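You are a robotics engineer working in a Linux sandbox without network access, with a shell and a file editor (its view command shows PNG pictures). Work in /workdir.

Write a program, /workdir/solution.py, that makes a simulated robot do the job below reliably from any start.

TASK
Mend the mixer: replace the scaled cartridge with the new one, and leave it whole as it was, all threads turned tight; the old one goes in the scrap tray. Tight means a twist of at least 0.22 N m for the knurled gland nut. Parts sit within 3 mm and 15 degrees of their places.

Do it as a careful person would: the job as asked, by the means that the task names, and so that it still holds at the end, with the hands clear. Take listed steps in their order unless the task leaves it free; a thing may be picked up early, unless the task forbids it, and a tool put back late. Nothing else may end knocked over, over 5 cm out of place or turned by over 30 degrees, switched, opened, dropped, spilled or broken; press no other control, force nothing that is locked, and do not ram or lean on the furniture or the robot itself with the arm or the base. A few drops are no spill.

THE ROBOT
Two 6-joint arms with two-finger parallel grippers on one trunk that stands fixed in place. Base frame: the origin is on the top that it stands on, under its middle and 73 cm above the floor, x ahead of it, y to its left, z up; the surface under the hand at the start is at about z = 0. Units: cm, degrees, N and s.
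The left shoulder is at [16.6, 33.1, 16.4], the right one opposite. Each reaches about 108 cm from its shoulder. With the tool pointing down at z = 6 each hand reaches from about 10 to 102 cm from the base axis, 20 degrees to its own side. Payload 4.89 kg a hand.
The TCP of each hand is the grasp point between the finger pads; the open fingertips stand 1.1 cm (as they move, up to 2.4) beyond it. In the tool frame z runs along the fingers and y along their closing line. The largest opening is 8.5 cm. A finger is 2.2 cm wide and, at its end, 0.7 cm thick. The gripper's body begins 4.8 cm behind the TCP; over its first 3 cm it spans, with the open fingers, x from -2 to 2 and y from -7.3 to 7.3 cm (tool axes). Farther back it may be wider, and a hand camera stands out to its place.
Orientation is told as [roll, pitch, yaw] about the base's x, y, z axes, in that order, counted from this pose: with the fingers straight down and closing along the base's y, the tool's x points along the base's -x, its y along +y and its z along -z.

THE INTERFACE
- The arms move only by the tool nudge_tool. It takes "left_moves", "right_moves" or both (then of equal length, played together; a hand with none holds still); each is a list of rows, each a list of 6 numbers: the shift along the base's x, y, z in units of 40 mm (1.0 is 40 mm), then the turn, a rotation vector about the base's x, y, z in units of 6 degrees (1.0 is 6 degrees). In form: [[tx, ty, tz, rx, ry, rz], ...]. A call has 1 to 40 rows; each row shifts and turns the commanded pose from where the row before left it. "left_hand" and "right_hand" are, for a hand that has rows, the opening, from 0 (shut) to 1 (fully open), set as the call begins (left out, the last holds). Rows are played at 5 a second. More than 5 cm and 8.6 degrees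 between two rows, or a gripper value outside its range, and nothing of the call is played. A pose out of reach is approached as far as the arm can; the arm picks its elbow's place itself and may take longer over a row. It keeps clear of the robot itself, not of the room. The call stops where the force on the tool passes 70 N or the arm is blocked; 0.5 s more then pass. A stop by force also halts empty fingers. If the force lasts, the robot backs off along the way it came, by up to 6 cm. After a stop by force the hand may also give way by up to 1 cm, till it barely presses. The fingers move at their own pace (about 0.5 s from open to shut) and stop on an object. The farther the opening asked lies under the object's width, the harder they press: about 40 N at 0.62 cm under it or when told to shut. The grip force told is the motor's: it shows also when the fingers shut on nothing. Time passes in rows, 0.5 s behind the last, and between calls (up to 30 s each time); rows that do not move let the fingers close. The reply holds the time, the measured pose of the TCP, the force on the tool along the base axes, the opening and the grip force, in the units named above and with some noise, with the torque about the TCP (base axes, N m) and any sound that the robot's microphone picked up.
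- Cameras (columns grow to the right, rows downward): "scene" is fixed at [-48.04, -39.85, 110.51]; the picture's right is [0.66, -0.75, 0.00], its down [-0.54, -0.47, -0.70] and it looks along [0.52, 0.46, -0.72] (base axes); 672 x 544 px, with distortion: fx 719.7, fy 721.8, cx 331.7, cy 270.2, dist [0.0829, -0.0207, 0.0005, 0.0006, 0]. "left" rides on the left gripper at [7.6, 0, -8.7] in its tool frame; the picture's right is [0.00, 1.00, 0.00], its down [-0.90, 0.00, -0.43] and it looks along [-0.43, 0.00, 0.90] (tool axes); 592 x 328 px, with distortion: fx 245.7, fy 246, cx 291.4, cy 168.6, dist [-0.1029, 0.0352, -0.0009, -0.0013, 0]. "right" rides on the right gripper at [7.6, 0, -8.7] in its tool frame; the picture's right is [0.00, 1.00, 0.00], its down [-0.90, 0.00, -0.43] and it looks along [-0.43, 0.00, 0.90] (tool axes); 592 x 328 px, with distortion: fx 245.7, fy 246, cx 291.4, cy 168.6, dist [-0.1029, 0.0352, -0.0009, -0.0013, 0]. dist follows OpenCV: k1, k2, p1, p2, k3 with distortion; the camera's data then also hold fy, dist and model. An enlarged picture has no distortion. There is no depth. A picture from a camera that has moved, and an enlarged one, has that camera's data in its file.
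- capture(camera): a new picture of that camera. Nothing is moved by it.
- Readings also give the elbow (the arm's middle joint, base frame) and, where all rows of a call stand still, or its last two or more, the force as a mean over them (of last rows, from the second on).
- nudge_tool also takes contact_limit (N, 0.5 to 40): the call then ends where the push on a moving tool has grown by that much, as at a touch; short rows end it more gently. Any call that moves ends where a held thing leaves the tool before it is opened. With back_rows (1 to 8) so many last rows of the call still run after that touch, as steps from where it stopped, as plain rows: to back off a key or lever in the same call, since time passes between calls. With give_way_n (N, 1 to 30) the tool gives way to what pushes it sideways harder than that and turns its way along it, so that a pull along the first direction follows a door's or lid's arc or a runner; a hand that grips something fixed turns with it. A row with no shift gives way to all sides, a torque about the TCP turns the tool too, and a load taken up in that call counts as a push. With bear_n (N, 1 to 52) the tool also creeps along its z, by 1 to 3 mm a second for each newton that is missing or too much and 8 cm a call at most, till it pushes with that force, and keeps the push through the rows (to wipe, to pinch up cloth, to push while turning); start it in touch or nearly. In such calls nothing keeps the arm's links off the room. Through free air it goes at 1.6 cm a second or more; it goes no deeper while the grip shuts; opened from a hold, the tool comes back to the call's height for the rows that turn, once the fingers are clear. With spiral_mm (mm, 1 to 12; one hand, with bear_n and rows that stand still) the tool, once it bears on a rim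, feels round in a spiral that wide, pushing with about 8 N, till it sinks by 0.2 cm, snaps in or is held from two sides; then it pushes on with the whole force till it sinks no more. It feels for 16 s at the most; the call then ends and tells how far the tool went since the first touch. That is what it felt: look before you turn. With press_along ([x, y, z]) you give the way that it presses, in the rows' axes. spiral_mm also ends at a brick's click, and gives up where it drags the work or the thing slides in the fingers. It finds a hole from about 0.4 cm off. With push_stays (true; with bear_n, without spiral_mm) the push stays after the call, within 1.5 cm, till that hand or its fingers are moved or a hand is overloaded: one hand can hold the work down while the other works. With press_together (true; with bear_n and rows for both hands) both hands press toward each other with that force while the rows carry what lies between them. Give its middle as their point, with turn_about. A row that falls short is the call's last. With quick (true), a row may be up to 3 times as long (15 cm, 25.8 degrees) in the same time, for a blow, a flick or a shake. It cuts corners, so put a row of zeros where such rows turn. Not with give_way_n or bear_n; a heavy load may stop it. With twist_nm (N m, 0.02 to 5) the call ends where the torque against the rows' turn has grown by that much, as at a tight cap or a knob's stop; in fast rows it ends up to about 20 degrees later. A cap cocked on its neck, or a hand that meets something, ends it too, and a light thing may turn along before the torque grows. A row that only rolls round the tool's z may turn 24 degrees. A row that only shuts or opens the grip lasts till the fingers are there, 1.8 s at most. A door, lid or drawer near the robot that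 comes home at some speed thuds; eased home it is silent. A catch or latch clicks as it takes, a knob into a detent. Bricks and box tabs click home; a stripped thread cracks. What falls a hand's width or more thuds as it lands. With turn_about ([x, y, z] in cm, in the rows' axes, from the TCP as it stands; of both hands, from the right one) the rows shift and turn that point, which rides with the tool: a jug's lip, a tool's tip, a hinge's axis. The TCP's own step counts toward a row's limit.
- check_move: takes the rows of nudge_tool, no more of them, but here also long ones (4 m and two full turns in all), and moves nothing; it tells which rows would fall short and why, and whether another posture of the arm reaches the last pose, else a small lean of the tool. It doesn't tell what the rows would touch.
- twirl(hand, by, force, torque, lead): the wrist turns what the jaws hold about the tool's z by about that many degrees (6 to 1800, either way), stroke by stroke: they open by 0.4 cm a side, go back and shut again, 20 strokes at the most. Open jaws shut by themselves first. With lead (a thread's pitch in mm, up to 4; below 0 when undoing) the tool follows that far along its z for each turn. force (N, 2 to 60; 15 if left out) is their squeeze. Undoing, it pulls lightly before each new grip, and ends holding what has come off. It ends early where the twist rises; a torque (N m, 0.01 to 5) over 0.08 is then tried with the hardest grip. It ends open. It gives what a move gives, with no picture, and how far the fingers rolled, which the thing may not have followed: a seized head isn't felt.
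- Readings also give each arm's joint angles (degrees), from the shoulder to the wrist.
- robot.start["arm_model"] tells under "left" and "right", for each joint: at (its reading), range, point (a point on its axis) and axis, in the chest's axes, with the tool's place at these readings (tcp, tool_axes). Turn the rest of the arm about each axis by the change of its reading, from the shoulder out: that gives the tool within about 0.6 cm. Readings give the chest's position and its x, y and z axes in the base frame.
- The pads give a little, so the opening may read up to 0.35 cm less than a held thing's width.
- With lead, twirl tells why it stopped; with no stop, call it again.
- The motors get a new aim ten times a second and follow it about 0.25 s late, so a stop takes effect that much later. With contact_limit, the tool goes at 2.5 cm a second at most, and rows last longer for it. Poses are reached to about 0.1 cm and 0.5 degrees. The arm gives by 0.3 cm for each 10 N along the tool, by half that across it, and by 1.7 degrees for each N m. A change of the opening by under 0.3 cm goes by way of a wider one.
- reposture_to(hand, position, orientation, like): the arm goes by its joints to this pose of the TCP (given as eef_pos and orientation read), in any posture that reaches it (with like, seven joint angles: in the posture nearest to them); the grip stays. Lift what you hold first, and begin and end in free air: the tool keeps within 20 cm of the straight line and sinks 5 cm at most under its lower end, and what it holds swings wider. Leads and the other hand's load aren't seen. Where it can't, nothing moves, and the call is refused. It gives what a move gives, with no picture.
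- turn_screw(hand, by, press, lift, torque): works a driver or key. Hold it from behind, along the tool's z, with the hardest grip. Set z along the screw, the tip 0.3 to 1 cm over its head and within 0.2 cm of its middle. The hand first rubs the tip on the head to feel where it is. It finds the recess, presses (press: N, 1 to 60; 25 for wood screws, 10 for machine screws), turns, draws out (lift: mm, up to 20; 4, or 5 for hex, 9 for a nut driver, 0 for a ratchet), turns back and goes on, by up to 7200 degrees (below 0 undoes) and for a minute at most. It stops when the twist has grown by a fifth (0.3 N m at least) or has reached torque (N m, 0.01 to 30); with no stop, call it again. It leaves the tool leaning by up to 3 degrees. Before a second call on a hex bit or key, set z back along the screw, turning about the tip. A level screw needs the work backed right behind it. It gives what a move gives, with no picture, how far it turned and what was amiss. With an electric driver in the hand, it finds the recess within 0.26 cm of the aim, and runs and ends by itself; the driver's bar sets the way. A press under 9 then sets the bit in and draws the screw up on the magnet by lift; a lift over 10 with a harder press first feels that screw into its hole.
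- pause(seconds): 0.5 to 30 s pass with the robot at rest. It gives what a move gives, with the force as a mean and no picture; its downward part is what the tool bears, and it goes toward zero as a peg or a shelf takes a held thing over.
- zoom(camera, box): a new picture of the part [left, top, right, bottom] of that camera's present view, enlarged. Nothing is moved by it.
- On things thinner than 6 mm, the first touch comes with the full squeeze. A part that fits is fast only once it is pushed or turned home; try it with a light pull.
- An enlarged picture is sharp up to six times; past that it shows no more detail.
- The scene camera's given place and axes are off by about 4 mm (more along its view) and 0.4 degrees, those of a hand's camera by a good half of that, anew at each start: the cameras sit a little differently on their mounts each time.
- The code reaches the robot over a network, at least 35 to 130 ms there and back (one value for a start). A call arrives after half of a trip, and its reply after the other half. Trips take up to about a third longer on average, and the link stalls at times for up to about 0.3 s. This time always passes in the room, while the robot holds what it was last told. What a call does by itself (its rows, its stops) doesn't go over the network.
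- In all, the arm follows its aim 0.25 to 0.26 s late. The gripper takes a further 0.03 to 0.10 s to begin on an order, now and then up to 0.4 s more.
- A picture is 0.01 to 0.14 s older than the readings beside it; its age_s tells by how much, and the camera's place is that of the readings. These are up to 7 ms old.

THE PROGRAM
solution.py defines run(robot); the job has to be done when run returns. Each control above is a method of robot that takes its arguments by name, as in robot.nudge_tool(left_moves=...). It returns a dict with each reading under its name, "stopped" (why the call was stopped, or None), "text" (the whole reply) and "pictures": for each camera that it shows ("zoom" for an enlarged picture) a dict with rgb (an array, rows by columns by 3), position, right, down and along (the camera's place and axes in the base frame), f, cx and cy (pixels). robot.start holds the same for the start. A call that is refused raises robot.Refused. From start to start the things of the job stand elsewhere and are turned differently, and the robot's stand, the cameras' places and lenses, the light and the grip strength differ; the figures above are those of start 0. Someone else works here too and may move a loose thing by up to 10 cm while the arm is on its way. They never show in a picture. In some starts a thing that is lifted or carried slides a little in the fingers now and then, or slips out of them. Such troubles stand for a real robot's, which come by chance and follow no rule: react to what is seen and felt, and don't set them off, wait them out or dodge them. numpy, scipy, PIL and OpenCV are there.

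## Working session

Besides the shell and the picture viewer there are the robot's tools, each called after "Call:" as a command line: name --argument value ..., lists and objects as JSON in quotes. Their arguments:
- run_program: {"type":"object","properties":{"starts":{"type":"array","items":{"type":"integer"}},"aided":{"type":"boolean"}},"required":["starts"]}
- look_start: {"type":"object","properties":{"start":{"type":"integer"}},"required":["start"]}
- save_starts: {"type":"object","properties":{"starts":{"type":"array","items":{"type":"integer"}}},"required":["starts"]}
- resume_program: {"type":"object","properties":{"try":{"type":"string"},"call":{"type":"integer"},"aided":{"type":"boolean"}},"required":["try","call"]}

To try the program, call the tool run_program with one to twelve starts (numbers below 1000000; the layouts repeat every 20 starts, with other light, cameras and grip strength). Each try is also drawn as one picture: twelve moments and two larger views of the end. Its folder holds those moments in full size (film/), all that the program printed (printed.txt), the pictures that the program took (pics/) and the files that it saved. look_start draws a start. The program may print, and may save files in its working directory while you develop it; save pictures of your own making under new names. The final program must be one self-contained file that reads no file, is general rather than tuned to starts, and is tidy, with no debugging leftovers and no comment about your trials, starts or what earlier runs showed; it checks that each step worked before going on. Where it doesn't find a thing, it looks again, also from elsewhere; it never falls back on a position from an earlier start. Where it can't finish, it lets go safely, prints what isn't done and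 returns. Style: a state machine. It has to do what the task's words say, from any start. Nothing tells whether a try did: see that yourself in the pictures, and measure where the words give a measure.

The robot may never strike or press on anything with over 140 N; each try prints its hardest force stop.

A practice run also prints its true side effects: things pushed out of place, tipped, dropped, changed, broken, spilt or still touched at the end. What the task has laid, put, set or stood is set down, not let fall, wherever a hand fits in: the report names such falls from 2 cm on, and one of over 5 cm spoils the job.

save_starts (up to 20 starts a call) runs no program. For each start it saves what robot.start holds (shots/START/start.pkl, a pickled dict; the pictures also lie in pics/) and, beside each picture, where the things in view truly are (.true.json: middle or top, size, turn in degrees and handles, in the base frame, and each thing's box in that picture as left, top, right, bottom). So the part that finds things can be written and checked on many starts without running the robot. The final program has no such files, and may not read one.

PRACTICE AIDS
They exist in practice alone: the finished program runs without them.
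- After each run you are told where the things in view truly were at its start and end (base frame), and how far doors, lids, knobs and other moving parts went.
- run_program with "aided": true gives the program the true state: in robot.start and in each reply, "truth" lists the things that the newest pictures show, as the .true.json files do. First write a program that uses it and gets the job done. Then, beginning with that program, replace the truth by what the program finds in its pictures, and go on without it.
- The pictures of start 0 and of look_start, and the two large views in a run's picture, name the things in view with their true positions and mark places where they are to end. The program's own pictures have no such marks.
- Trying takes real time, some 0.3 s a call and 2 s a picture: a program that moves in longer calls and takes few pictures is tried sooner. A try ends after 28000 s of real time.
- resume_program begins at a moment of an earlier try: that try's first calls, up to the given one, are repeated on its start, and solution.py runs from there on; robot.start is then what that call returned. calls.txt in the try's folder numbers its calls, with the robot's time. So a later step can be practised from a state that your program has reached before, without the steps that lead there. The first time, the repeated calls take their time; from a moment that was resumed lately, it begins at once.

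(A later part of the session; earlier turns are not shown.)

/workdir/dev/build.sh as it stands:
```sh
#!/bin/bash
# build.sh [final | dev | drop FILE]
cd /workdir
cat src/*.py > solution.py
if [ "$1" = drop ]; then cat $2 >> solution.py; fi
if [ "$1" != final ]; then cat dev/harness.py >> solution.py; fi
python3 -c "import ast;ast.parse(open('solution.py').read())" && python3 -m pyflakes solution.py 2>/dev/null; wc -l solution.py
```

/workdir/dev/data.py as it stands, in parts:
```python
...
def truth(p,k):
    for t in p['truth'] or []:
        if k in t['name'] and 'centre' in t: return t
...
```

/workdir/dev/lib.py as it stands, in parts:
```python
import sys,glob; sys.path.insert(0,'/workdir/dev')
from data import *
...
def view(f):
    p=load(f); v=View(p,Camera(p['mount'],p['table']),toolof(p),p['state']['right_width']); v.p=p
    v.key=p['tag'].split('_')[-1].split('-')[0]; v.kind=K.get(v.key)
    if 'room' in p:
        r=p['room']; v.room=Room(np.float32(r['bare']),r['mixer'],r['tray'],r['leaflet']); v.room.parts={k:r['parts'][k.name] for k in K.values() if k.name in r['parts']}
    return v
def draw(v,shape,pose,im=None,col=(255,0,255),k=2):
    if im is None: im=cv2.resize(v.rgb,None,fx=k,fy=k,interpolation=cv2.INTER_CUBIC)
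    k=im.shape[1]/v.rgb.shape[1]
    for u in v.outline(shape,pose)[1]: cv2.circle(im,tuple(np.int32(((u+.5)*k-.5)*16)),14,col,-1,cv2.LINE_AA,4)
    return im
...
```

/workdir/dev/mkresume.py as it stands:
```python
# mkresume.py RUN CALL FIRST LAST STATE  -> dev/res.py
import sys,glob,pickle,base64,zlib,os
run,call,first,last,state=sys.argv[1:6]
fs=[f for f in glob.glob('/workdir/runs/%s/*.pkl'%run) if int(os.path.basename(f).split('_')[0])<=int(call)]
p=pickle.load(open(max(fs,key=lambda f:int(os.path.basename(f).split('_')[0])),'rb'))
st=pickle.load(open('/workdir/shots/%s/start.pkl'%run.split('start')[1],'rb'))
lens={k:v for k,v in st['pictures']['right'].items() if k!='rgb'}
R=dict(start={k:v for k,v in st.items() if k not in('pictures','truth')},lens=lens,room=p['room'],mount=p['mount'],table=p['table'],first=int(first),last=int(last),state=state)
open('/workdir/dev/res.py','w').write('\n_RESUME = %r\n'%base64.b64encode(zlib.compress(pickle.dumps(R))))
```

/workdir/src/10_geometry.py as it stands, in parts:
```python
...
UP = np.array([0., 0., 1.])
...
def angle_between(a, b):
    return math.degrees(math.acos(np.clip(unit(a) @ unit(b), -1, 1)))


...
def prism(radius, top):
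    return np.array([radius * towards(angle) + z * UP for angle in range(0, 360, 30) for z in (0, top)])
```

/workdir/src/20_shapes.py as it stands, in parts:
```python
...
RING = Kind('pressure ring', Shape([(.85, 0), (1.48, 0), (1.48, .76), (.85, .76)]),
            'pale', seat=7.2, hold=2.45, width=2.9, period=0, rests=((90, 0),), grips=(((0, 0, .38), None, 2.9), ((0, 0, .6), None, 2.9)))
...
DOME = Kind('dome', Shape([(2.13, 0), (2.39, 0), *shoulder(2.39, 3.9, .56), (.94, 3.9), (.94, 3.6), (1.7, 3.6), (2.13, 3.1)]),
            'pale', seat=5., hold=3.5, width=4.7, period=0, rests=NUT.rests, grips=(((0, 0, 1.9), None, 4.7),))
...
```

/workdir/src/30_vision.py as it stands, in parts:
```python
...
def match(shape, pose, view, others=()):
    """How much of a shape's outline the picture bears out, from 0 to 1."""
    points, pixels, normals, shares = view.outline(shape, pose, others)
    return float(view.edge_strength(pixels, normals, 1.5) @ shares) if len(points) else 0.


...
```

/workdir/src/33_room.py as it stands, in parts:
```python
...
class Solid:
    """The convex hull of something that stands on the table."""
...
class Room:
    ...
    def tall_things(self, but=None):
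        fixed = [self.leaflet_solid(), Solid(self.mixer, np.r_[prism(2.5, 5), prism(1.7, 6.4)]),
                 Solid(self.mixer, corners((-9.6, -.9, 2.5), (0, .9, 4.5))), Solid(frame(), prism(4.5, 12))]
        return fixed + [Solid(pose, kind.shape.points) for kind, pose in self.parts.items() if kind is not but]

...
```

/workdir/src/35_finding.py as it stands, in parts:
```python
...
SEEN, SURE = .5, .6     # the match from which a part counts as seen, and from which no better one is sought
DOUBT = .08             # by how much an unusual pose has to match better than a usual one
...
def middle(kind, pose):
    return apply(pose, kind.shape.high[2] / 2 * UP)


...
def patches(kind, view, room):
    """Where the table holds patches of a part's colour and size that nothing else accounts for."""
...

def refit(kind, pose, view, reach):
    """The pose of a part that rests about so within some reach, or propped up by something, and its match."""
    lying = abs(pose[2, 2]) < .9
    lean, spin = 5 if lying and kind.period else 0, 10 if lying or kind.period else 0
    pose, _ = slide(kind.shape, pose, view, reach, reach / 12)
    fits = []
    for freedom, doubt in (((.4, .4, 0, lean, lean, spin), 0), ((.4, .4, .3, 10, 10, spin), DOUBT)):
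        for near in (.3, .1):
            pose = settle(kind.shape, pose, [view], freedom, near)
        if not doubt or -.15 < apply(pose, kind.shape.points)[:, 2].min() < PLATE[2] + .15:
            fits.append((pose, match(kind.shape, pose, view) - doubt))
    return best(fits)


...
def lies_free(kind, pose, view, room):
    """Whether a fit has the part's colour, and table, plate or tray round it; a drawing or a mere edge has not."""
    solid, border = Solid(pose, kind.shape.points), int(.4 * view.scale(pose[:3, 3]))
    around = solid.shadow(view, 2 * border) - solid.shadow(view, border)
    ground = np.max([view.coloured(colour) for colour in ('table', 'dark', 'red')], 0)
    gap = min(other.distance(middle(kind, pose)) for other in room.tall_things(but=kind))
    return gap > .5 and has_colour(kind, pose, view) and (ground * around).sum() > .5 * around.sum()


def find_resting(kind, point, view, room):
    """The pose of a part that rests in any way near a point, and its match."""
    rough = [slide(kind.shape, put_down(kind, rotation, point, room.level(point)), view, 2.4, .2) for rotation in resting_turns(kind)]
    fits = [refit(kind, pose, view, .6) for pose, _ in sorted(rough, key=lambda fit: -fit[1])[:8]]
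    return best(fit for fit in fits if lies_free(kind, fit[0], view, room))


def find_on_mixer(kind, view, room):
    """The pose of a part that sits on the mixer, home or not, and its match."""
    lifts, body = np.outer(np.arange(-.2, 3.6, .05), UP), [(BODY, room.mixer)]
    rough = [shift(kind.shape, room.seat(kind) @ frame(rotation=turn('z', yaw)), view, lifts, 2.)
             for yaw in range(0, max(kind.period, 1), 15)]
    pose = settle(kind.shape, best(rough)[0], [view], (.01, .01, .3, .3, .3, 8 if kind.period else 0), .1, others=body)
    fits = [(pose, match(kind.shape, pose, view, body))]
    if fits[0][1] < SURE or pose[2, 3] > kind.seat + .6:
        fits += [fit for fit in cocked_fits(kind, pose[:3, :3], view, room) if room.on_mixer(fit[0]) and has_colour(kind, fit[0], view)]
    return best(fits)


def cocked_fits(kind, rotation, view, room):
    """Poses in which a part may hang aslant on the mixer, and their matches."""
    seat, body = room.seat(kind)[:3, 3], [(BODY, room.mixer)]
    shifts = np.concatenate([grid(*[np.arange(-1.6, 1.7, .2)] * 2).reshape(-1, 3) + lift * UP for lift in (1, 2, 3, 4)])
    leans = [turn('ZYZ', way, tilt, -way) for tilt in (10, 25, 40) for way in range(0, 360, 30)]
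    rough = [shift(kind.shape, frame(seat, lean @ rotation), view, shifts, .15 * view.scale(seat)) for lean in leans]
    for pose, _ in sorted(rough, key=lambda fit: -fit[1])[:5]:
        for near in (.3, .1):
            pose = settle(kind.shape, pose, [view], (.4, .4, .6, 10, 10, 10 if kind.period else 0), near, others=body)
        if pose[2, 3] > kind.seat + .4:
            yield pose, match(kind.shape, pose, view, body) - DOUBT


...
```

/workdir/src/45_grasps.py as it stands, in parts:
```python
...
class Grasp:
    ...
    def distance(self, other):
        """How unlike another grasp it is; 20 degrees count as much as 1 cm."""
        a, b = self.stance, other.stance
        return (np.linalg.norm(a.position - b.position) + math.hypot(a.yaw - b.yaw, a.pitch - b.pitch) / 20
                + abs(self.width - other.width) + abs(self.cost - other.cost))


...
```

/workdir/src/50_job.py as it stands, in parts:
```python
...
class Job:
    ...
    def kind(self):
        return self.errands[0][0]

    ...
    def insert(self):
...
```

```bash
cd /workdir; grep -v "check right" runs/034_start229/log.txt | sed 's/head pan.*//' | cut -c1-175 | grep -v "zoom\|capture" | sed -n 7,70p; python3 dev/mkresume.py 030_start236 165 4 5 SEARCH; dev/build.sh drop dev/res.py
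```

```text
7 nudge {moves: 20, hand: 1.0} t=127.9 p=[30.49, -9.79, 16.08] o=[-0.1, -30.3, -122.5] F=[-0.4, 0.3, 0.1] T=0.02 w=8.51 gf=0.1 
8 nudge {moves: 3} t=129.1 p=[30.53, -9.56, 9.27] o=[-0.1, -30.4, -122.3] F=[0.3, 0.0, 0.2] T=0.02 w=8.51 gf=0.1 
##    refit lever 0.68 foot [28.98 -8.99  2.14] tilt 180 yaw 149 | err [ 0.04  0.13 -0.03] tilt 180 dyaw -177 (0.1s)
##    find_resting lever 0.71 foot [28.98 -9.    2.14] tilt 180 yaw 145 | err [-0.05 -0.02 -0.03] tilt 180 dyaw 179 (2.1s)
10 nudge {moves: 5, hand: 0.99} t=133.0 p=[30.6, -9.68, 5.56] o=[0.1, -30.5, -120.6] F=[0.4, -0.2, 0.3] T=-0.03 w=8.51 gf=0.0 
##    refit lever 0.60 foot [29.   -8.94  2.14] tilt 180 yaw 151 | err [ 0.09  0.22 -0.03] tilt 180 dyaw -175 (0.2s)
##    find_resting lever 0.63 foot [29.   -8.95  2.14] tilt 180 yaw 55 | err [-2.7  -0.44 -0.03] tilt 180 dyaw 89 (2.2s)
## GRIP lever-tab 1 t 133.0
12 nudge {moves: 1, hand: 0.99} t=136.3 p=[30.75, -9.65, 5.55] o=[0.1, -30.4, -119.1] F=[-0.1, -0.7, -0.3] T=0.01 w=8.51 gf=0.1 
13 nudge {moves: 12, contact_limit: 6} t=139.3 p=[30.74, -9.74, 2.22] o=[0.1, -30.4, -119.1] F=[0.2, -0.6, -0.8] T=0.03 w=8.51 gf=0.1 
14 nudge {moves: 1, hand: 0.0} t=140.8 p=[30.75, -9.71, 2.27] o=[0.3, -30.4, -119.2] F=[0.4, -0.2, 0.1] T=-0.03 w=6.53 gf=37.3 
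## LIFT lever-tab 1 t 140.8
15 nudge {moves: 5} t=142.4 p=[30.71, -9.71, 3.71] o=[0.3, -30.4, -119.2] F=[-0.9, -0.2, -0.8] T=0.01 w=6.53 gf=37.3 
16 nudge {moves: 9} t=144.8 p=[30.74, -9.58, 15.91] o=[0.2, -30.4, -119.2] F=[-1.0, 0.8, 0.0] T=-0.03 w=6.53 gf=37.9 
##    find_in_hand lever 0.44 foot [28.97 -8.8  15.79] tilt 180 yaw 151 | err [0.15 0.17 0.02] tilt 179 dyaw -174 (0.2s)
## SET_DOWN lever-tab 1 t 144.8
20 nudge {moves: 32} t=152.7 p=[21.84, 21.11, 15.88] o=[-0.2, 59.4, 59.5] F=[0.0, 0.0, -1.3] T=-0.02 w=6.53 gf=37.4 
##    find_in_hand lever 0.41 foot [23.46 20.04 15.7 ] tilt 90 yaw -30 | err [ 0.05 -0.03  0.22] tilt 90 dyaw -94 (0.1s)
23 nudge {moves: 9} t=155.4 p=[21.8, 21.08, 3.29] o=[-0.2, 59.4, 58.9] F=[-0.7, 0.9, -1.1] T=-0.02 w=6.53 gf=37.4 
24 nudge {moves: 5, contact_limit: 5} t=157.0 p=[21.78, 21.15, 2.02] o=[-0.2, 59.4, 58.9] F=[-0.1, 0.1, -0.9] T=-0.01 w=6.53 gf=38.3 
25 nudge {moves: 18, contact_limit: 4} t=158.4 p=[21.8, 21.17, 1.84] o=[-0.1, 59.4, 59.1] F=[0.3, 0.3, 0.7] T=-0.03 w=6.53 gf=37.4 
## RELEASE lever-tab 1 t 158.4
26 nudge {moves: 1, hand: 0.99} t=159.4 p=[21.8, 21.17, 1.83] o=[-0.1, 59.4, 59.1] F=[-0.3, 0.1, -0.2] T=-0.02 w=8.53 gf=0.1 
27 nudge {moves: 4} t=160.8 p=[21.89, 21.13, 7.87] o=[-0.1, 59.3, 59.0] F=[-0.4, 0.0, 0.9] T=0.0 w=8.53 gf=0.0 
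## CHECK lever-tab 1 t 160.8
## SEARCH lever-tab 2 t 160.8
29 nudge {moves: 5} t=162.5 p=[21.7, 21.12, 15.98] o=[0.2, 29.9, 59.2] F=[-0.5, -0.4, -0.1] T=0.01 w=8.53 gf=0.0 
30 nudge {moves: 8, hand: 1.0} t=164.7 p=[23.51, 19.88, 23.94] o=[-0.2, 0.1, 99.1] F=[0.1, -0.3, 1.0] T=0.02 w=8.53 gf=0.1 
##    find_resting lever 0.71 foot [23.38 20.17  1.18] tilt 82 yaw -30 | err [ 0.07  0.11 -0.02] tilt 90 dyaw -86 (2.1s)
##    find_resting lever 0.00 None (2.1s)
##    find_resting lever 0.00 None (2.0s)
## APPROACH lever-tab 2 t 164.7
36 nudge {moves: 8, hand: 1.0} t=173.8 p=[20.7, 19.34, 16.11] o=[0.3, -30.3, 60.3] F=[0.8, -0.1, 0.3] T=0.05 w=8.53 gf=0.0 
37 nudge {moves: 3} t=175.0 p=[20.8, 19.29, 9.22] o=[0.2, -30.3, 60.3] F=[0.8, 0.0, 0.9] T=-0.01 w=8.53 gf=0.1 
##    refit lever 0.67 foot [23.28 20.08  1.29] tilt 88 yaw -30 | err [-0.    0.   -0.09] tilt 90 dyaw -86 (0.2s)
##    find_resting lever 0.67 foot [23.28 20.09  1.3 ] tilt 89 yaw -30 | err [-0.01  0.   -0.09] tilt 90 dyaw -86 (2.4s)
39 nudge {moves: 4, hand: 0.99} t=179.1 p=[20.7, 19.25, 6.21] o=[0.2, -30.3, 60.3] F=[0.4, -0.3, -0.2] T=0.02 w=8.53 gf=0.1 
##    refit lever 0.67 foot [23.23 20.05  1.31] tilt 89 yaw -30 | err [-0.06 -0.03 -0.09] tilt 90 dyaw -86 (0.1s)
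##    find_resting lever 0.67 foot [23.23 20.05  1.31] tilt 89 yaw -30 | err [-0.06 -0.03 -0.09] tilt 90 dyaw -86 (2.0s)
## GRIP lever-tab 2 t 179.1
41 nudge {moves: 1, hand: 0.99} t=182.2 p=[20.58, 19.16, 6.22] o=[0.2, -30.3, 60.3] F=[0.4, 0.4, 0.5] T=-0.01 w=8.53 gf=0.3 
42 nudge {moves: 14, contact_limit: 6} t=185.6 p=[20.59, 19.1, 2.0] o=[0.2, -30.3, 60.3] F=[-0.4, 0.6, -0.2] T=-0.01 w=8.53 gf=0.2 
43 nudge {moves: 1, hand: 0.0} t=187.0 p=[20.6, 19.11, 2.1] o=[-0.1, -30.3, 60.5] F=[-0.9, -0.3, 3.9] T=0.0 w=6.53 gf=37.7 
## LIFT lever-tab 2 t 187.0
44 nudge {moves: 5} t=188.6 p=[20.58, 19.06, 3.44] o=[0.0, -30.1, 60.4] F=[0.0, 0.1, -0.5] T=-0.01 w=6.53 gf=37.7 
45 nudge {moves: 9} t=191.0 p=[20.49, 19.07, 15.93] o=[0.0, -30.1, 60.4] F=[-0.1, -0.3, 0.0] T=-0.01 w=6.53 gf=37.4 
##    find_in_hand lever 0.64 foot [23.24 19.95 15.13] tilt 89 yaw -30 | err [-0.05 -0.11 -0.05] tilt 89 dyaw -85 (0.1s)
## SET_DOWN lever-tab 2 t 191.0
49 nudge {moves: 15} t=195.1 p=[26.99, 19.73, 15.97] o=[0.2, 59.2, 90.9] F=[-0.2, -0.2, -1.0] T=0.01 w=6.53 gf=37.1 
##    find_in_hand lever 0.50 foot [29.01 18.98 13.83] tilt 3 yaw 8 | err [-0.05  0.    0.01] tilt 1 dyaw 1 (0.1s)
52 nudge {moves: 8} t=197.7 p=[26.97, 19.78, 4.2] o=[0.1, 59.1, 91.7] F=[0.1, 1.2, -0.8] T=0.02 w=6.53 gf=38.1 
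53 nudge {moves: 5, contact_limit: 5} t=199.3 p=[26.95, 19.71, 2.74] o=[0.2, 59.0, 91.7] F=[0.4, -0.5, -1.2] T=-0.03 w=6.53 gf=37.9 
54 nudge {moves: 18, contact_limit: 4} t=201.2 p=[26.93, 19.73, 2.23] o=[0.1, 59.0, 91.7] F=[0.4, 0.1, 0.7] T=0.04 w=6.53 gf=37.6 
## RELEASE lever-tab 2 t 201.2
55 nudge {moves: 1, hand: 0.99} t=202.2 p=[26.93, 19.73, 2.23] o=[0.1, 59.0, 91.7] F=[-0.7, 0.8, 0.6] T=0.01 w=8.5 gf=0.0 
56 nudge {moves: 4} t=203.6 p=[26.98, 19.69, 8.24] o=[0.1, 58.9, 91.7] F=[-0.4, 0.0, -0.5] T=0.0 w=8.5 gf=0.1 
## CHECK lever-tab 2 t 203.6
##    refit lever 0.72 foot [28.96 19.    0.  ] tilt 0 yaw 8 | err [ 0.04  0.03 -0.03] tilt 0 dyaw -0 (0.2s)
## RETIRE  1 t 203.6
58 nudge {moves: 6, hand: 1.0} t=205.8 p=[26.96, 19.57, 29.9] o=[0.0, 30.1, 91.7] F=[-0.1, 1.0, -0.4] T=0.02 w=8.5 gf=0.0 
## Done: the mixer is whole with its new cartridge, and the scaled one is in the tray.
## t 205.8 real 126 extra: sear:lever-tab#0 sear:lever-tab#27 ap gr li se re ch
1508 solution.py
```

Call:
resume_program --try "030_start236" --call 165 --aided true

```text
start 236: the program ran to its end; ended at 320 s after 58 calls; force stops 0; side effects: none; picture: runs/035_start236/film.png
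truly, at the start (base frame, cm): new cartridge middle [31.0, 12.4, 3.2], turned -164.0 degrees; mixer lever middle [22.0, 5.0, 10.0], turned -90.0 degrees; chrome dome middle [24.0, 5.0, 6.9], turned -90.0 degrees; mixer leaflet middle [47.1, 2.7, 13.3], turned -88.0 degrees
truly, at the end (base frame, cm): new cartridge middle [31.0, 12.4, 3.2], turned -164.0 degrees; pressure ring middle [37.1, -25.0, 0.4], turned 38.0 degrees; mixer lever middle [21.0, 19.1, 1.1], turned -91.0 degrees; knurled gland nut middle [29.0, 25.0, 1.5], turned -114.0 degrees; chrome dome middle [31.1, -8.8, 1.9], turned -90.0 degrees; scaled cartridge middle [24.0, 5.0, 7.2], turned -90.0 degrees; scrap tray top [20.1, -16.0, 0.4], turned -61.0 degrees; scrap tray middle [20.1, -16.0, 1.3], turned -61.0 degrees; mixer leaflet middle [47.1, 2.7, 13.3], turned -88.0 degrees
[58] Done: the mixer is whole with its new cartridge, and the scaled one is in the tray.
[58] t 319.8 real 149 extra: sear:ring-tab#0 ap ap appr:ring-tab#19 appr:ring-tab#23 appr:ring-tab#26 appr:ring-tab#29 appr:ring-tab#32 appr:ring-tab#35
```

```bash
cd /workdir; grep -v "check right" runs/035_start236/log.txt | sed 's/head pan.*//' | cut -c1-175 | grep -v "zoom\|capture" | sed -n 1,70p
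```

```text
## STOW ring-tab 1 t 222.8
## SEARCH ring-tab 1 t 222.8
2 nudge {moves: 3} t=224.2 p=[28.92, 25.07, 15.91] o=[0.0, 0.1, -149.8] F=[-0.1, -0.3, 0.5] T=-0.01 w=6.13 gf=0.1 
3 nudge {moves: 6, hand: 1.0} t=226.0 p=[23.85, 5.11, 23.95] o=[-0.3, 0.2, -149.8] F=[-0.1, 0.1, -0.4] T=-0.03 w=8.52 gf=0.0 
##    find_resting ring 0.00 None (1.8s)
##    find_resting ring 0.00 None (2.1s)
##    find_on_mixer ring 0.69 foot [23.96  5.11  8.48] tilt 23 yaw 0 | err [-0.06  0.06 -0.07] tilt 24 dyaw 0 (1.6s)
## APPROACH ring-tab 1 t 226.0
9 nudge {moves: 40, hand: 1.0} t=241.0 p=[24.11, 4.21, 18.34] o=[0.1, 21.0, -63.9] F=[0.5, -0.9, 0.7] T=0.0 w=8.52 gf=0.0 
10 nudge {moves: 5, hand: 1.0} t=242.7 p=[24.11, 4.11, 17.65] o=[0.0, 23.6, -98.3] F=[-0.7, -0.3, -0.2] T=0.0 w=8.52 gf=0.0 
##    find_on_mixer ring 0.61 foot [24.01  4.98  8.61] tilt 0 yaw 0 | err [0.01 0.08 0.09] tilt 24 dyaw 0 (1.5s)
## APPROACH ring-tab 2 t 242.7
13 nudge {moves: 15, hand: 1.0} t=248.1 p=[24.18, 4.96, 17.92] o=[0.1, 0.1, 0.1] F=[1.0, -0.9, 0.1] T=-0.01 w=8.52 gf=0.2 
##    find_on_mixer ring 0.72 foot [23.97  5.03  8.63] tilt 24 yaw -2 | err [-0.05 -0.02  0.08] tilt 24 dyaw 0 (1.7s)
## APPROACH ring-tab 3 t 248.1
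16 nudge {moves: 15, hand: 1.0} t=253.8 p=[24.11, 3.97, 17.83] o=[-0.1, 23.7, -98.1] F=[0.8, 0.4, 0.3] T=0.01 w=8.52 gf=0.0 
##    find_on_mixer ring 0.69 foot [24.05  5.01  8.54] tilt 22 yaw -0 | err [ 0.02 -0.03 -0.01] tilt 24 dyaw -0 (1.6s)
18 nudge {moves: 6, hand: 0.58} t=257.3 p=[24.07, 4.01, 13.26] o=[-0.1, 22.2, -98.8] F=[0.4, -0.4, 0.3] T=-0.01 w=4.93 gf=0.1 
##    find_on_mixer ring 0.61 foot [24.    4.98  8.56] tilt 0 yaw 0 | err [-0.    0.08  0.04] tilt 24 dyaw 0 (1.5s)
## APPROACH ring-tab 4 t 257.3
21 nudge {moves: 2} t=260.1 p=[24.14, 3.96, 15.97] o=[-0.1, 22.2, -98.8] F=[-0.7, 0.3, 0.3] T=-0.03 w=4.93 gf=0.1 
22 nudge {moves: 15, hand: 1.0} t=263.7 p=[24.21, 4.96, 17.9] o=[-0.1, 0.1, -0.1] F=[0.2, -0.1, 0.8] T=-0.02 w=8.55 gf=0.1 
##    find_on_mixer ring 0.72 foot [24.01  5.04  8.64] tilt 23 yaw 0 | err [-0.01 -0.01  0.09] tilt 24 dyaw 0 (1.5s)
## APPROACH ring-tab 5 t 263.7
25 nudge {moves: 15, hand: 1.0} t=269.2 p=[24.0, 4.01, 17.78] o=[-0.2, 23.7, -98.6] F=[1.4, 0.6, -0.1] T=0.02 w=8.55 gf=0.1 
##    find_on_mixer ring 0.64 foot [24.    4.98  8.64] tilt 0 yaw 0 | err [-0.    0.08  0.12] tilt 24 dyaw 0 (1.6s)
## APPROACH ring-tab 6 t 269.2
28 nudge {moves: 15, hand: 1.0} t=274.8 p=[24.16, 5.03, 17.81] o=[0.0, 0.1, 0.1] F=[0.3, 0.3, -1.5] T=0.01 w=8.55 gf=0.0 
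##    find_on_mixer ring 0.72 foot [23.98  5.07  8.59] tilt 23 yaw -2 | err [-0.05  0.02  0.04] tilt 24 dyaw 0 (1.5s)
## APPROACH ring-tab 7 t 274.8
31 nudge {moves: 15, hand: 1.0} t=280.2 p=[24.05, 4.04, 17.61] o=[-0.3, 23.6, -99.1] F=[-0.4, 0.4, 0.5] T=0.0 w=8.55 gf=0.0 
##    find_on_mixer ring 0.63 foot [24.01  4.98  8.65] tilt 0 yaw 0 | err [0.01 0.08 0.13] tilt 24 dyaw 0 (1.6s)
## APPROACH ring-tab 8 t 280.2
34 nudge {moves: 15, hand: 1.0} t=285.8 p=[24.07, 4.9, 17.89] o=[0.3, 0.4, 0.0] F=[0.1, 0.8, -0.6] T=0.0 w=8.55 gf=0.0 
##    find_on_mixer ring 0.72 foot [24.    5.04  8.62] tilt 23 yaw -2 | err [-0.02 -0.01  0.07] tilt 24 dyaw 0 (1.7s)
## APPROACH ring-tab 9 t 285.8
37 nudge {moves: 15, hand: 1.0} t=291.5 p=[23.95, 4.04, 17.58] o=[0.2, 23.5, -98.6] F=[-0.6, 0.5, -0.6] T=-0.01 w=8.55 gf=0.0 
##    find_on_mixer ring 0.68 foot [24.03  5.03  8.57] tilt 23 yaw -0 | err [ 0.01 -0.01  0.02] tilt 24 dyaw -0 (1.5s)
39 nudge {moves: 6, hand: 0.58} t=295.1 p=[24.06, 4.01, 13.02] o=[-0.1, 23.0, -98.1] F=[-0.3, 0.1, -0.6] T=0.01 w=4.92 gf=0.0 
##    find_on_mixer ring 0.64 foot [24.03  5.06  8.6 ] tilt 24 yaw -0 | err [0.   0.01 0.05] tilt 24 dyaw -0 (1.5s)
## GRIP ring-tab 1 t 295.1
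41 nudge {moves: 1, hand: 0.58} t=297.5 p=[23.85, 4.04, 13.03] o=[0.1, 24.0, -99.5] F=[-0.1, -0.7, 0.6] T=0.03 w=4.92 gf=0.0 
42 nudge {moves: 8, contact_limit: 6} t=299.7 p=[24.0, 4.05, 10.81] o=[0.1, 24.0, -99.5] F=[-1.0, 0.0, 0.3] T=0.01 w=4.92 gf=0.1 
43 nudge {moves: 1, hand: 0.0} t=301.3 p=[23.98, 4.06, 10.8] o=[0.1, 24.0, -99.5] F=[-1.2, -0.1, -0.5] T=0.0 w=3.01 gf=40.6 
## LIFT ring-tab 1 t 301.3
44 nudge {moves: 5} t=302.9 p=[23.91, 4.13, 12.25] o=[0.2, 24.0, -99.5] F=[0.1, 0.2, -0.5] T=0.02 w=3.01 gf=40.4 
45 nudge {moves: 3} t=304.1 p=[23.91, 4.12, 16.01] o=[0.1, 24.0, -99.5] F=[0.4, 0.1, 0.1] T=0.0 w=3.01 gf=40.4 
##    find_in_hand ring 0.49 foot [24.06  5.11 13.79] tilt 24 yaw -0 | err [0.04 0.06 0.04] tilt 23 dyaw -0 (0.1s)
## SET_DOWN ring-tab 1 t 304.1
49 nudge {moves: 19} t=309.2 p=[37.05, -24.97, 16.03] o=[0.1, 0.4, 29.5] F=[0.3, -1.0, 0.3] T=-0.02 w=3.01 gf=40.7 
##    find_in_hand ring 0.57 foot [ 37.02 -24.98  13.62] tilt 0 yaw 129 | err [-0.08  0.02  0.1 ] tilt 2 dyaw 0 (0.1s)
52 nudge {moves: 8} t=311.8 p=[37.09, -24.95, 4.34] o=[0.1, 0.4, 29.4] F=[-0.4, 0.2, -0.3] T=0.03 w=3.01 gf=40.3 
53 nudge {moves: 5, contact_limit: 5} t=313.4 p=[37.11, -24.94, 3.01] o=[0.1, 0.4, 29.4] F=[0.0, -0.2, 0.8] T=0.0 w=3.01 gf=40.6 
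54 nudge {moves: 18, contact_limit: 4} t=315.2 p=[37.16, -24.96, 2.52] o=[0.1, 0.4, 29.4] F=[0.3, 0.3, 0.3] T=0.03 w=3.01 gf=40.8 stopped in row 6 (right hand): CONTACT
## RELEASE ring-tab 1 t 315.2
55 nudge {moves: 1, hand: 0.58} t=316.2 p=[37.06, -25.0, 2.53] o=[0.1, 0.4, 29.4] F=[0.9, 0.0, -0.3] T=-0.03 w=4.9 gf=0.1 
56 nudge {moves: 4} t=317.6 p=[37.02, -25.06, 8.53] o=[0.1, 0.3, 29.4] F=[0.1, -0.3, 0.3] T=-0.02 w=4.9 gf=0.1 
## CHECK ring-tab 1 t 317.6
##    refit ring 0.88 foot [ 37.17 -24.94   0.  ] tilt 0 yaw 130 | err [ 0.07  0.06 -0.02] tilt 0 dyaw -0 (0.2s)
## RETIRE  1 t 317.6
58 nudge {moves: 6, hand: 1.0} t=319.8 p=[36.97, -25.0, 30.03] o=[0.1, 0.3, 29.4] F=[-0.3, -0.6, 0.1] T=0.0 w=8.52 gf=0.1 
## Done: the mixer is whole with its new cartridge, and the scaled one is in the tray.
## t 319.8 real 149 extra: sear:ring-tab#0 ap ap appr:ring-tab#19 appr:ring-tab#23 appr:ring-tab#26 appr:ring-tab#29 appr:ring-tab#32 appr:ring-tab#35
```

```bash
cd /workdir; cat > /tmp/e.py <<'EOF'
import sys; sys.path.insert(0,'/workdir/dev'); from ed import *
sub('35_finding.py',"""    fits = [(pose, match(kind.shape, pose, view, body))]
    if fits[0][1] < SURE or pose[2, 3] > kind.seat + .6:
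""","""    home = pose[2, 3] < kind.seat + .6
    fits = [(pose, match(kind.shape, pose, view, body) - (0 if home else DOUBT))]
    if fits[0][1] < SURE or not home:
""")
EOF
python3 /tmp/e.py; cd dev; cat > t9.py <<'EOF'
from lib import *
for f in sorted(glob.glob('/workdir/runs/035_start236/*approach*.pkl')+glob.glob('/workdir/runs/030_start236/*approach_ring*.pkl')):
    v=view(f)
    pose,s=find_on_mixer(RING,v,v.room)
    c=[(round(angle_between(p[:3,2],UP)),round(x,2)) for p,x in cocked_fits(RING,np.eye(3),v,v.room)]
    print(f[-28:],pose[:3,3],round(angle_between(pose[:3,2],UP)),round(s,2),c)
EOF
python3 t9.py
```

```text
36/169_approach_ring-tab.pkl [24.    5.06  8.64] 24 0.7 [(20, 0.6), (28, 0.5), (24, 0.69), (24, 0.7), (16, 0.58)]
36/172_approach_ring-tab.pkl [24.03  5.05  8.69] 23 0.69 [(12, 0.56), (19, 0.66), (12, 0.55), (23, 0.69), (23, 0.69)]
36/175_approach_ring-tab.pkl [24.04  5.06  8.59] 24 0.72 [(28, 0.57), (25, 0.56), (24, 0.72), (25, 0.56), (23, 0.72)]
36/178_approach_ring-tab.pkl [24.04  5.06  8.72] 24 0.68 [(11, 0.56), (11, 0.56), (22, 0.53), (8, 0.56), (24, 0.68)]
36/181_approach_ring-tab.pkl [24.06  5.06  8.57] 24 0.72 [(25, 0.56), (28, 0.57), (24, 0.72), (24, 0.56), (23, 0.72)]
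36/184_approach_ring-tab.pkl [24.05  5.07  8.75] 24 0.68 [(24, 0.68), (12, 0.54), (5, 0.6), (22, 0.67), (13, 0.52)]
36/186_approach_ring-tab.pkl [24.03  5.01  8.53] 4 0.56 [(4, 0.56), (17, 0.45), (15, 0.47), (17, 0.45), (4, 0.56)]
36/190_approach_ring-tab.pkl [24.03  5.05  8.61] 24 0.72 [(25, 0.57), (24, 0.72), (25, 0.72), (24, 0.72), (26, 0.51)]
36/193_approach_ring-tab.pkl [24.03  5.07  8.73] 24 0.7 [(24, 0.7), (6, 0.62), (12, 0.56), (12, 0.57), (12, 0.57)]
36/196_approach_ring-tab.pkl [24.02  5.09  8.61] 24 0.73 [(22, 0.59), (24, 0.73), (24, 0.73), (24, 0.73), (24, 0.73)]
36/199_approach_ring-tab.pkl [24.07  5.06  8.65] 24 0.71 [(24, 0.71), (11, 0.57), (20, 0.66), (16, 0.6), (11, 0.57)]
36/202_approach_ring-tab.pkl [23.97  5.06  8.64] 24 0.71 [(28, 0.54), (25, 0.53), (24, 0.71), (24, 0.71), (24, 0.71)]
36/205_approach_ring-tab.pkl [24.05  5.06  8.65] 23 0.71 [(23, 0.71), (12, 0.56), (12, 0.56), (13, 0.56), (7, 0.61)]
36/208_approach_ring-tab.pkl [24.02  5.08  8.61] 24 0.72 [(26, 0.57), (25, 0.54), (23, 0.72), (23, 0.72), (24, 0.72)]
36/211_approach_ring-tab.pkl [24.05  5.08  8.72] 24 0.7 [(24, 0.7), (6, 0.61), (12, 0.56), (23, 0.69), (12, 0.55)]
36/011_approach_ring-tab.pkl [24.03  4.97  8.52] 3 0.58 [(12, 0.49), (12, 0.52), (12, 0.49), (3, 0.58), (10, 0.55)]
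36/014_approach_ring-tab.pkl [23.97  5.03  8.63] 24 0.72 [(28, 0.55), (27, 0.53), (24, 0.72), (14, 0.6), (22, 0.72)]
36/017_approach_ring-tab.pkl [24.05  5.01  8.54] 22 0.69 [(21, 0.69), (22, 0.69), (12, 0.53), (11, 0.56), (14, 0.53)]
36/019_approach_ring-tab.pkl [24.    4.99  8.54] 3 0.56 [(3, 0.56), (15, 0.47), (3, 0.56), (18, 0.43), (19, 0.43)]
36/023_approach_ring-tab.pkl [24.01  5.04  8.64] 23 0.72 [(27, 0.54), (23, 0.72), (23, 0.72), (26, 0.51), (26, 0.51)]
36/026_approach_ring-tab.pkl [24.07  4.85  8.52] 9 0.57 [(13, 0.54), (12, 0.54), (12, 0.54), (11, 0.56), (3, 0.61)]
36/029_approach_ring-tab.pkl [23.98  5.07  8.59] 23 0.72 [(24, 0.57), (23, 0.72), (26, 0.53), (23, 0.72), (27, 0.52)]
36/032_approach_ring-tab.pkl [24.03  4.98  8.55] 3 0.59 [(12, 0.53), (12, 0.53), (12, 0.5), (3, 0.59), (14, 0.52)]
36/035_approach_ring-tab.pkl [24.    5.04  8.62] 23 0.72 [(23, 0.58), (26, 0.51), (23, 0.72), (22, 0.71), (23, 0.72)]
36/038_approach_ring-tab.pkl [24.03  5.03  8.57] 23 0.68 [(13, 0.59), (20, 0.66), (21, 0.68), (12, 0.51), (23, 0.68)]
36/040_approach_ring-tab.pkl [24.03  5.06  8.6 ] 24 0.64 [(24, 0.63), (16, 0.44), (24, 0.63), (16, 0.44), (3, 0.54)]
```

```bash
cd /workdir; cat > /tmp/e.py <<'EOF'
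import sys; sys.path.insert(0,'/workdir/dev'); from ed import *
sub('35_finding.py',"""    for pose, _ in sorted(rough, key=lambda fit: -fit[1])[:5]:
        for near""","""    for pose in [room.parts[kind], *likeliest(rough, 5)]:
        for near""")
sub('35_finding.py',"""for pose, _ in sorted(rough, key=lambda fit: -fit[1])[:8]]""","""for pose in likeliest(rough, 8)]""")
sub('35_finding.py',"""def refit(""","""def likeliest(fits, count):
    return [pose for pose, _ in sorted(fits, key=lambda fit: -fit[1])[:count]]


def refit(""")
EOF
python3 /tmp/e.py; cd dev; python3 t9.py | cut -c1-70
```

```text
36/169_approach_ring-tab.pkl [24.    5.06  8.64] 24 0.7 [(7, 0.31), (2
36/172_approach_ring-tab.pkl [24.03  5.05  8.69] 23 0.69 [(23, 0.69), 
36/175_approach_ring-tab.pkl [24.04  5.06  8.59] 24 0.72 [(20, 0.7), (
36/178_approach_ring-tab.pkl [24.04  5.06  8.72] 24 0.68 [(24, 0.67), 
36/181_approach_ring-tab.pkl [24.06  5.06  8.57] 24 0.72 [(16, 0.64), 
36/184_approach_ring-tab.pkl [24.05  5.06  8.69] 23 0.68 [(23, 0.68), 
36/186_approach_ring-tab.pkl [24.04  5.08  8.65] 25 0.63 [(25, 0.63), 
36/190_approach_ring-tab.pkl [24.03  5.05  8.61] 24 0.72 [(12, 0.56), 
36/193_approach_ring-tab.pkl [24.03  5.07  8.73] 24 0.7 [(24, 0.7), (2
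36/196_approach_ring-tab.pkl [24.02  5.09  8.61] 24 0.73 [(23, 0.72), 
36/199_approach_ring-tab.pkl [24.07  5.06  8.64] 24 0.71 [(24, 0.71), 
36/202_approach_ring-tab.pkl [23.97  5.06  8.64] 24 0.71 [(17, 0.64), 
36/205_approach_ring-tab.pkl [24.05  5.06  8.65] 23 0.71 [(23, 0.71), 
36/208_approach_ring-tab.pkl [24.02  5.08  8.61] 24 0.72 [(21, 0.69), 
36/211_approach_ring-tab.pkl [24.05  5.08  8.72] 24 0.7 [(23, 0.69), (
36/011_approach_ring-tab.pkl [24.02  5.02  8.49] 22 0.67 [(22, 0.67), 
36/014_approach_ring-tab.pkl [23.97  5.03  8.63] 24 0.72 [(16, 0.63), 
36/017_approach_ring-tab.pkl [24.04  5.02  8.62] 23 0.69 [(23, 0.69), 
36/019_approach_ring-tab.pkl [24.01  5.05  8.63] 24 0.61 [(24, 0.61), 
36/023_approach_ring-tab.pkl [24.01  5.04  8.64] 23 0.72 [(13, 0.59), 
36/026_approach_ring-tab.pkl [24.01  5.04  8.56] 22 0.69 [(22, 0.69), 
36/029_approach_ring-tab.pkl [23.98  5.07  8.59] 23 0.72 [(14, 0.59), 
36/032_approach_ring-tab.pkl [24.03  5.05  8.67] 23 0.69 [(23, 0.69), 
36/035_approach_ring-tab.pkl [24.    5.04  8.62] 23 0.72 [(21, 0.69), 
36/038_approach_ring-tab.pkl [24.03  5.03  8.57] 23 0.68 [(22, 0.68), 
36/040_approach_ring-tab.pkl [24.03  5.06  8.6 ] 24 0.64 [(24, 0.63), 
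```

```bash
cd /workdir; grep -v "check right" runs/030_start232/log.txt | sed 's/head pan.*//' | cut -c1-175 | grep -v "zoom\|capture" | sed -n '/## RECOVER dome-mix 1/,/## INSERT dome-mix/p' | grep "^##\|hand: 0.0\|CONTACT"
```

```text
## RECOVER dome-mix 1 t 781.0
## SEARCH dome-mix 1 t 785.6
##    find_resting dome 0.68 foot [31.38  8.24  2.97] tilt 95 yaw -93 | err [-2.63 -4.82 -4.31] tilt 0 dyaw 0 (2.2s)
## APPROACH dome-mix 2 t 787.1
##    refit dome 0.23 foot [31.78  8.07  2.97] tilt 95 yaw -92 | err [-2.26 -4.99 -4.31] tilt 0 dyaw -0 (0.3s)
##    find_resting dome 0.59 foot [29.33  9.97  2.8 ] tilt 98 yaw -147 | err [-2.74 -5.02 -4.59] tilt 0 dyaw 0 (2.0s)
## APPROACH dome-mix 3 t 793.4
##    refit dome 0.42 foot [29.32 11.4   2.8 ] tilt 98 yaw -147 | err [-2.75 -3.59 -4.59] tilt 0 dyaw 0 (0.2s)
##    find_resting dome 0.00 None (1.9s)
## SEARCH dome-mix 2 t 799.2
##    find_resting dome 0.68 foot [31.86  7.81  3.14] tilt 84 yaw 94 | err [-2.14 -5.25 -3.77] tilt 0 dyaw -0 (1.9s)
## APPROACH dome-mix 4 t 804.6
##    refit dome 0.56 foot [31.84  7.55  2.47] tilt 74 yaw 104 | err [-2.17 -5.58 -4.08] tilt 0 dyaw -0 (0.3s)
##    find_resting dome 0.59 foot [29.38  9.96  2.88] tilt 99 yaw 179 | err [-2.69 -5.02 -4.52] tilt 0 dyaw 0 (2.0s)
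## APPROACH dome-mix 5 t 809.8
##    refit dome 0.55 foot [29.32 11.39  2.88] tilt 99 yaw 179 | err [-2.75 -3.61 -4.52] tilt 0 dyaw -0 (0.2s)
##    find_resting dome 0.00 None (2.0s)
## APPROACH dome-mix 6 t 815.5
##    refit dome 0.51 foot [29.32 11.49  2.88] tilt 99 yaw 179 | err [-2.76 -3.51 -4.52] tilt 0 dyaw -0 (0.2s)
##    find_resting dome 0.00 None (2.2s)
##    refit dome 0.55 foot [29.36 11.46  2.88] tilt 99 yaw 179 | err [-2.72 -3.53 -4.32] tilt 0 dyaw -0 (0.2s)
##    find_resting dome 0.38 foot [31.8  11.51  3.25] tilt 102 yaw 93 | err [-2.23 -5.4  -4.06] tilt 0 dyaw -0 (2.1s)
## GRIP dome-mix 2 t 825.2
653 nudge {moves: 17, contact_limit: 6} t=829.6 p=[31.25, 11.54, 8.46] o=[-0.1, 0.1, 90.3] F=[-0.2, -0.1, 1.1] T=0.01 w=5.97 gf=0.0 stopped in row 2 (right hand): CONTACT
## SEARCH dome-mix 3 t 831.4
##    find_resting dome 0.64 foot [29.73 10.63  3.53] tilt 103 yaw 178 | err [-2.37 -4.36 -4.02] tilt 0 dyaw 0 (2.3s)
## APPROACH dome-mix 7 t 835.4
##    refit dome 0.52 foot [29.3  11.64  2.71] tilt 97 yaw -166 | err [-2.76 -3.37 -4.63] tilt 0 dyaw -0 (0.2s)
##    find_resting dome 0.47 foot [29.42 12.12  3.61] tilt 97 yaw 173 | err [-2.65 -2.89 -3.73] tilt 0 dyaw -0 (2.2s)
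## APPROACH dome-mix 8 t 847.4
##    refit dome 0.58 foot [29.25 11.79  2.71] tilt 97 yaw -165 | err [-2.81 -3.18 -4.63] tilt 0 dyaw -0 (0.2s)
##    find_resting dome 0.48 foot [29.53 12.24  3.19] tilt 90 yaw 1 | err [-2.52 -2.73 -3.91] tilt 0 dyaw -0 (2.5s)
##    refit dome 0.49 foot [29.27 11.63  2.71] tilt 97 yaw -165 | err [-2.79 -3.44 -4.63] tilt 0 dyaw -0 (0.2s)
##    find_resting dome 0.28 foot [28.2  11.77  3.19] tilt 90 yaw 5 | err [-3.88 -2.96 -3.91] tilt 0 dyaw 0 (2.3s)
## GRIP dome-mix 3 t 857.2
672 nudge {moves: 17, contact_limit: 6} t=861.9 p=[31.26, 11.62, 8.27] o=[0.0, -0.3, -89.5] F=[0.0, -3.6, 0.0] T=-0.08 w=5.92 gf=0.1 stopped in row 3 (right hand): CONTACT
## SEARCH dome-mix 4 t 863.7
##    find_on_mixer dome 0.67 foot [33.97 15.02  5.31] tilt 0 yaw 0 | err [-0.03  0.02  0.16] tilt 0 dyaw 0 (0.1s)
## APPROACH dome-mix 9 t 868.9
##    find_on_mixer dome 0.70 foot [33.97 15.02  5.19] tilt 0 yaw 0 | err [-0.03  0.03  0.04] tilt 0 dyaw 0 (0.1s)
##    find_on_mixer dome 0.75 foot [33.97 15.02  5.17] tilt 0 yaw 0 | err [-0.03  0.02  0.02] tilt 0 dyaw 0 (0.1s)
## GRIP dome-mix 4 t 873.5
687 nudge {moves: 1, hand: 0.0} t=879.8 p=[33.95, 14.98, 8.55] o=[-0.2, 0.3, 0.3] F=[0.5, -0.7, 0.8] T=-0.03 w=4.75 gf=31.8 
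## LIFT dome-mix 2 t 879.8
##    find_in_hand dome 0.64 foot [33.94 14.9  12.6 ] tilt 0 yaw 0 | err [-0.06 -0.    0.05] tilt 0 dyaw 0 (0.1s)
## INSERT dome-mix 2 t 883.0
```

```bash
cd /workdir; cat dev/t5.py; cd dev; OMP_NUM_THREADS=1 python3 t5.py > /tmp/t5_before.txt 2>&1; tail -30 /tmp/t5_before.txt
```

```text
from lib import *
import time
for f,pose0,s0,err0 in pickle.load(open('fits.pkl','rb')):
    if err0<1.2 and 'new' in f: continue
    if s0<.47: continue
    v=view(f); pt=middle(v.kind,pose0)
    pose,s=find_resting(v.kind,pt,v,v.room); t=truth(v.p,v.key)
    if pose is None: print(short(f)[4:],'%.2f err %.1f -> none'%(s0,err0)); continue
    c=apply(pose,(v.kind.shape.low+v.kind.shape.high)/2); err=np.linalg.norm(c-t['centre']) if t else 99
    print(short(f)[4:],'%.2f err %.1f -> %.2f err %.1f tilt %.0f'%(s0,err0,s,err,angle_between(pose[:3,2],UP)))
2/082_search_lever-tab 0.55 err 36.9 -> none
2/220_search_nut-tab 0.88 err 0.1 -> 0.88 err 0.1 tilt 0
2/241_search_ring-tab 0.91 err 0.1 -> 0.91 err 0.1 tilt 0
2/468_search_lever-mix 0.73 err 0.2 -> 0.73 err 0.2 tilt 89
4/138_search_nut-tab 0.85 err 0.0 -> 0.85 err 0.0 tilt 0
4/159_search_ring-tab 0.88 err 0.0 -> 0.88 err 0.0 tilt 0
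4/181_search_scaled-tra 0.72 err 0.1 -> 0.71 err 0.1 tilt 89
4/392_search_dome-mix 0.86 err 0.1 -> 0.86 err 0.1 tilt 0
4/410_search_dome-mix 0.82 err 0.1 -> 0.82 err 0.1 tilt 0
4/428_search_dome-mix 0.75 err 0.1 -> 0.75 err 0.1 tilt 180
4/429_search_dome-mix 0.76 err 0.1 -> 0.76 err 0.1 tilt 180
4/1063_search_lever-mix 0.69 err 0.1 -> 0.69 err 0.1 tilt 0
6/065_search_lever-tab 0.64 err 2.6 -> 0.64 err 2.6 tilt 180
6/109_search_lever-tab 0.60 err 98.0 -> none
6/128_search_lever-tab 0.52 err 102.7 -> none
6/129_search_lever-tab 0.54 err 40.6 -> none
6/142_search_lever-tab 0.54 err 27.7 -> 0.55 err 29.8 tilt 95
6/151_search_lever-tab 0.52 err 25.2 -> 0.52 err 25.2 tilt 84
6/164_search_lever-tab 0.47 err 25.3 -> 0.46 err 25.3 tilt 76
6/174_search_lever-tab 0.55 err 94.6 -> none
6/194_search_lever-tab 0.64 err 99.1 -> none
6/210_search_lever-tab 0.56 err 37.4 -> none
6/211_search_lever-tab 0.54 err 26.3 -> 0.57 err 25.8 tilt 119
6/230_search_lever-tab 0.50 err 39.7 -> none
6/231_search_lever-tab 0.55 err 42.3 -> none
6/232_search_lever-tab 0.51 err 44.1 -> none
6/233_search_lever-tab 0.56 err 47.8 -> none
6/249_search_lever-tab 0.51 err 97.0 -> none
9/088_search_dome-tab 0.62 err 0.1 -> 0.62 err 0.1 tilt 0
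9/272_search_nut-mix 0.83 err 0.0 -> 0.83 err 0.0 tilt 0
```

```bash
cd /workdir; cat > /tmp/e.py <<'EOF'
import sys; sys.path.insert(0,'/workdir/dev'); from ed import *
sub('35_finding.py','''    """Whether a fit has the part's colour, and table, plate or tray round it; a drawing or a mere edge has not."""
''','''    """Whether a fit is in plain sight and has the part's colour, with table, plate or tray round it; a drawing has not."""
''')
sub('35_finding.py',"""    gap = min(other.distance(middle(kind, pose)) for other in room.tall_things(but=kind))
    return gap > .5 and""","""    sight = np.linspace(middle(kind, pose), view.eye, 60)
    gap = min(other.distance(sight).min() for other in [*room.tall_things(but=kind), Solid(room.mixer, prism(2.4, 9))])
    return gap > .2 and""")
EOF
python3 /tmp/e.py; cd dev; OMP_NUM_THREADS=1 python3 t5.py > /tmp/t5_after.txt 2>&1; diff /tmp/t5_before.txt /tmp/t5_after.txt; cat > t9.py <<'EOF'
from lib import *
for f in sorted(glob.glob('/workdir/runs/030_start232/6[1-7]*search_dome*.pkl')):
    v=view(f)
    if 'dist' in v.p: pts=list(patches(DOME,v,v.room)); print(f[-28:],pts); continue
    for pt in pts[:1]:
        pose,s=find_resting(DOME,pt,v,v.room); print('   ',f[-28:],None if pose is None else pose[:3,3],s)
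    pose,s=find_on_mixer(DOME,v,v.room); print('   mixer',pose[:3,3],s)
EOF
python3 t9.py
```

```text
5,8c5,8
< 1/1967_search_ring-tab 0.57 err 99.0 -> none
< 10/071_search_lever-tab 0.56 err 22.4 -> none
< 10/072_search_lever-tab 0.56 err 0.2 -> 0.56 err 0.2 tilt 0
< 10/084_search_lever-tab 0.64 err 24.0 -> none
---
> 1/1967_search_ring-tab 0.57 err 99.0 -> 0.64 err 99.0 tilt 90
> 10/071_search_lever-tab 0.56 err 22.4 -> 0.52 err 23.8 tilt 89
> 10/072_search_lever-tab 0.56 err 0.2 -> none
> 10/084_search_lever-tab 0.64 err 24.0 -> 0.64 err 24.0 tilt 80
10,12c10,12
< 10/095_search_lever-tab 0.64 err 27.0 -> none
< 10/096_search_lever-tab 0.53 err 0.2 -> 0.53 err 0.2 tilt 0
< 10/103_search_lever-tab 0.60 err 23.9 -> 0.46 err 23.6 tilt 77
---
> 10/095_search_lever-tab 0.64 err 27.0 -> 0.54 err 24.5 tilt 88
> 10/096_search_lever-tab 0.53 err 0.2 -> none
> 10/103_search_lever-tab 0.60 err 23.9 -> 0.50 err 24.0 tilt 75
t232/620_search_dome-mix.pkl [array([30.15,  9.11,  1.5 ])]
    t232/621_search_dome-mix.pkl [31.38  8.24  2.97] 0.6790217742662527
   mixer [34.74 15.08  7.56] 0.19096852717987645
t232/634_search_dome-mix.pkl [array([30.25,  9.12,  1.5 ])]
    t232/635_search_dome-mix.pkl [31.86  7.81  3.14] 0.6761481940990177
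   mixer [33.88 16.84  6.06] 0.5321822456623313
t232/658_search_dome-mix.pkl [array([30.32,  9.19,  1.5 ])]
    t232/659_search_dome-mix.pkl [29.73 10.63  3.53] 0.6420130480140124
   mixer [33.98 15.03  5.01] 0.7598622556329538
t232/677_search_dome-mix.pkl []
   mixer [33.97 15.02  5.31] 0.6746404481749275
```

```bash
cd /workdir/dev; cat > t9.py <<'EOF'
from lib import *
ims=[]
for n in ('620','621','635','659'):
    v=view(glob.glob('/workdir/runs/030_start232/%s_*.pkl'%n)[0])
    pose,s=find_resting(DOME,np.array([30.2,9.1,1.5]),v,v.room)
    print(n,v.eye,pose is not None and middle(DOME,pose),s,truth(v.p,'dome'))
    ims.append(draw(v,DOME.shape,pose,k=1.2) if pose is not None else cv2.resize(v.rgb,None,fx=1.2,fy=1.2))
im=np.vstack([np.hstack(ims[:2]),np.hstack(ims[2:])])
cv2.imwrite('/tmp/a.png',im[...,::-1])
EOF
python3 t9.py
```

```text
620 [27.72 11.04 32.93] False 0.0 {'name': 'chrome dome', 'centre': [34.0, 15.0, 7.1], 'size': [4.7, 4.7, 3.9], 'yaw': -85.0, 'tilt': 0, 'foot_top_z': [5.1, 9.0]}
621 [27.72 11.04 32.93] [31.37 10.18  2.79] 0.6790338626275034 {'name': 'chrome dome', 'centre': [34.0, 15.0, 7.1], 'size': [4.7, 4.7, 3.9], 'yaw': -85.0, 'tilt': 0, 'foot_top_z': [5.1, 9.0]}
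635 [34.37  4.75 32.74] [31.86  9.75  3.33] 0.676151789547567 {'name': 'chrome dome', 'centre': [34.0, 15.0, 7.1], 'size': [4.7, 4.7, 3.9], 'yaw': -85.0, 'tilt': 0, 'foot_top_z': [5.1, 9.0]}
659 [36.72 10.53 32.88] [32.06 10.21  2.99] 0.5313647109236277 {'name': 'chrome dome', 'centre': [34.0, 15.0, 7.1], 'size': [4.7, 4.7, 3.9], 'yaw': -87.0, 'tilt': 0, 'foot_top_z': [5.1, 9.0]}
```

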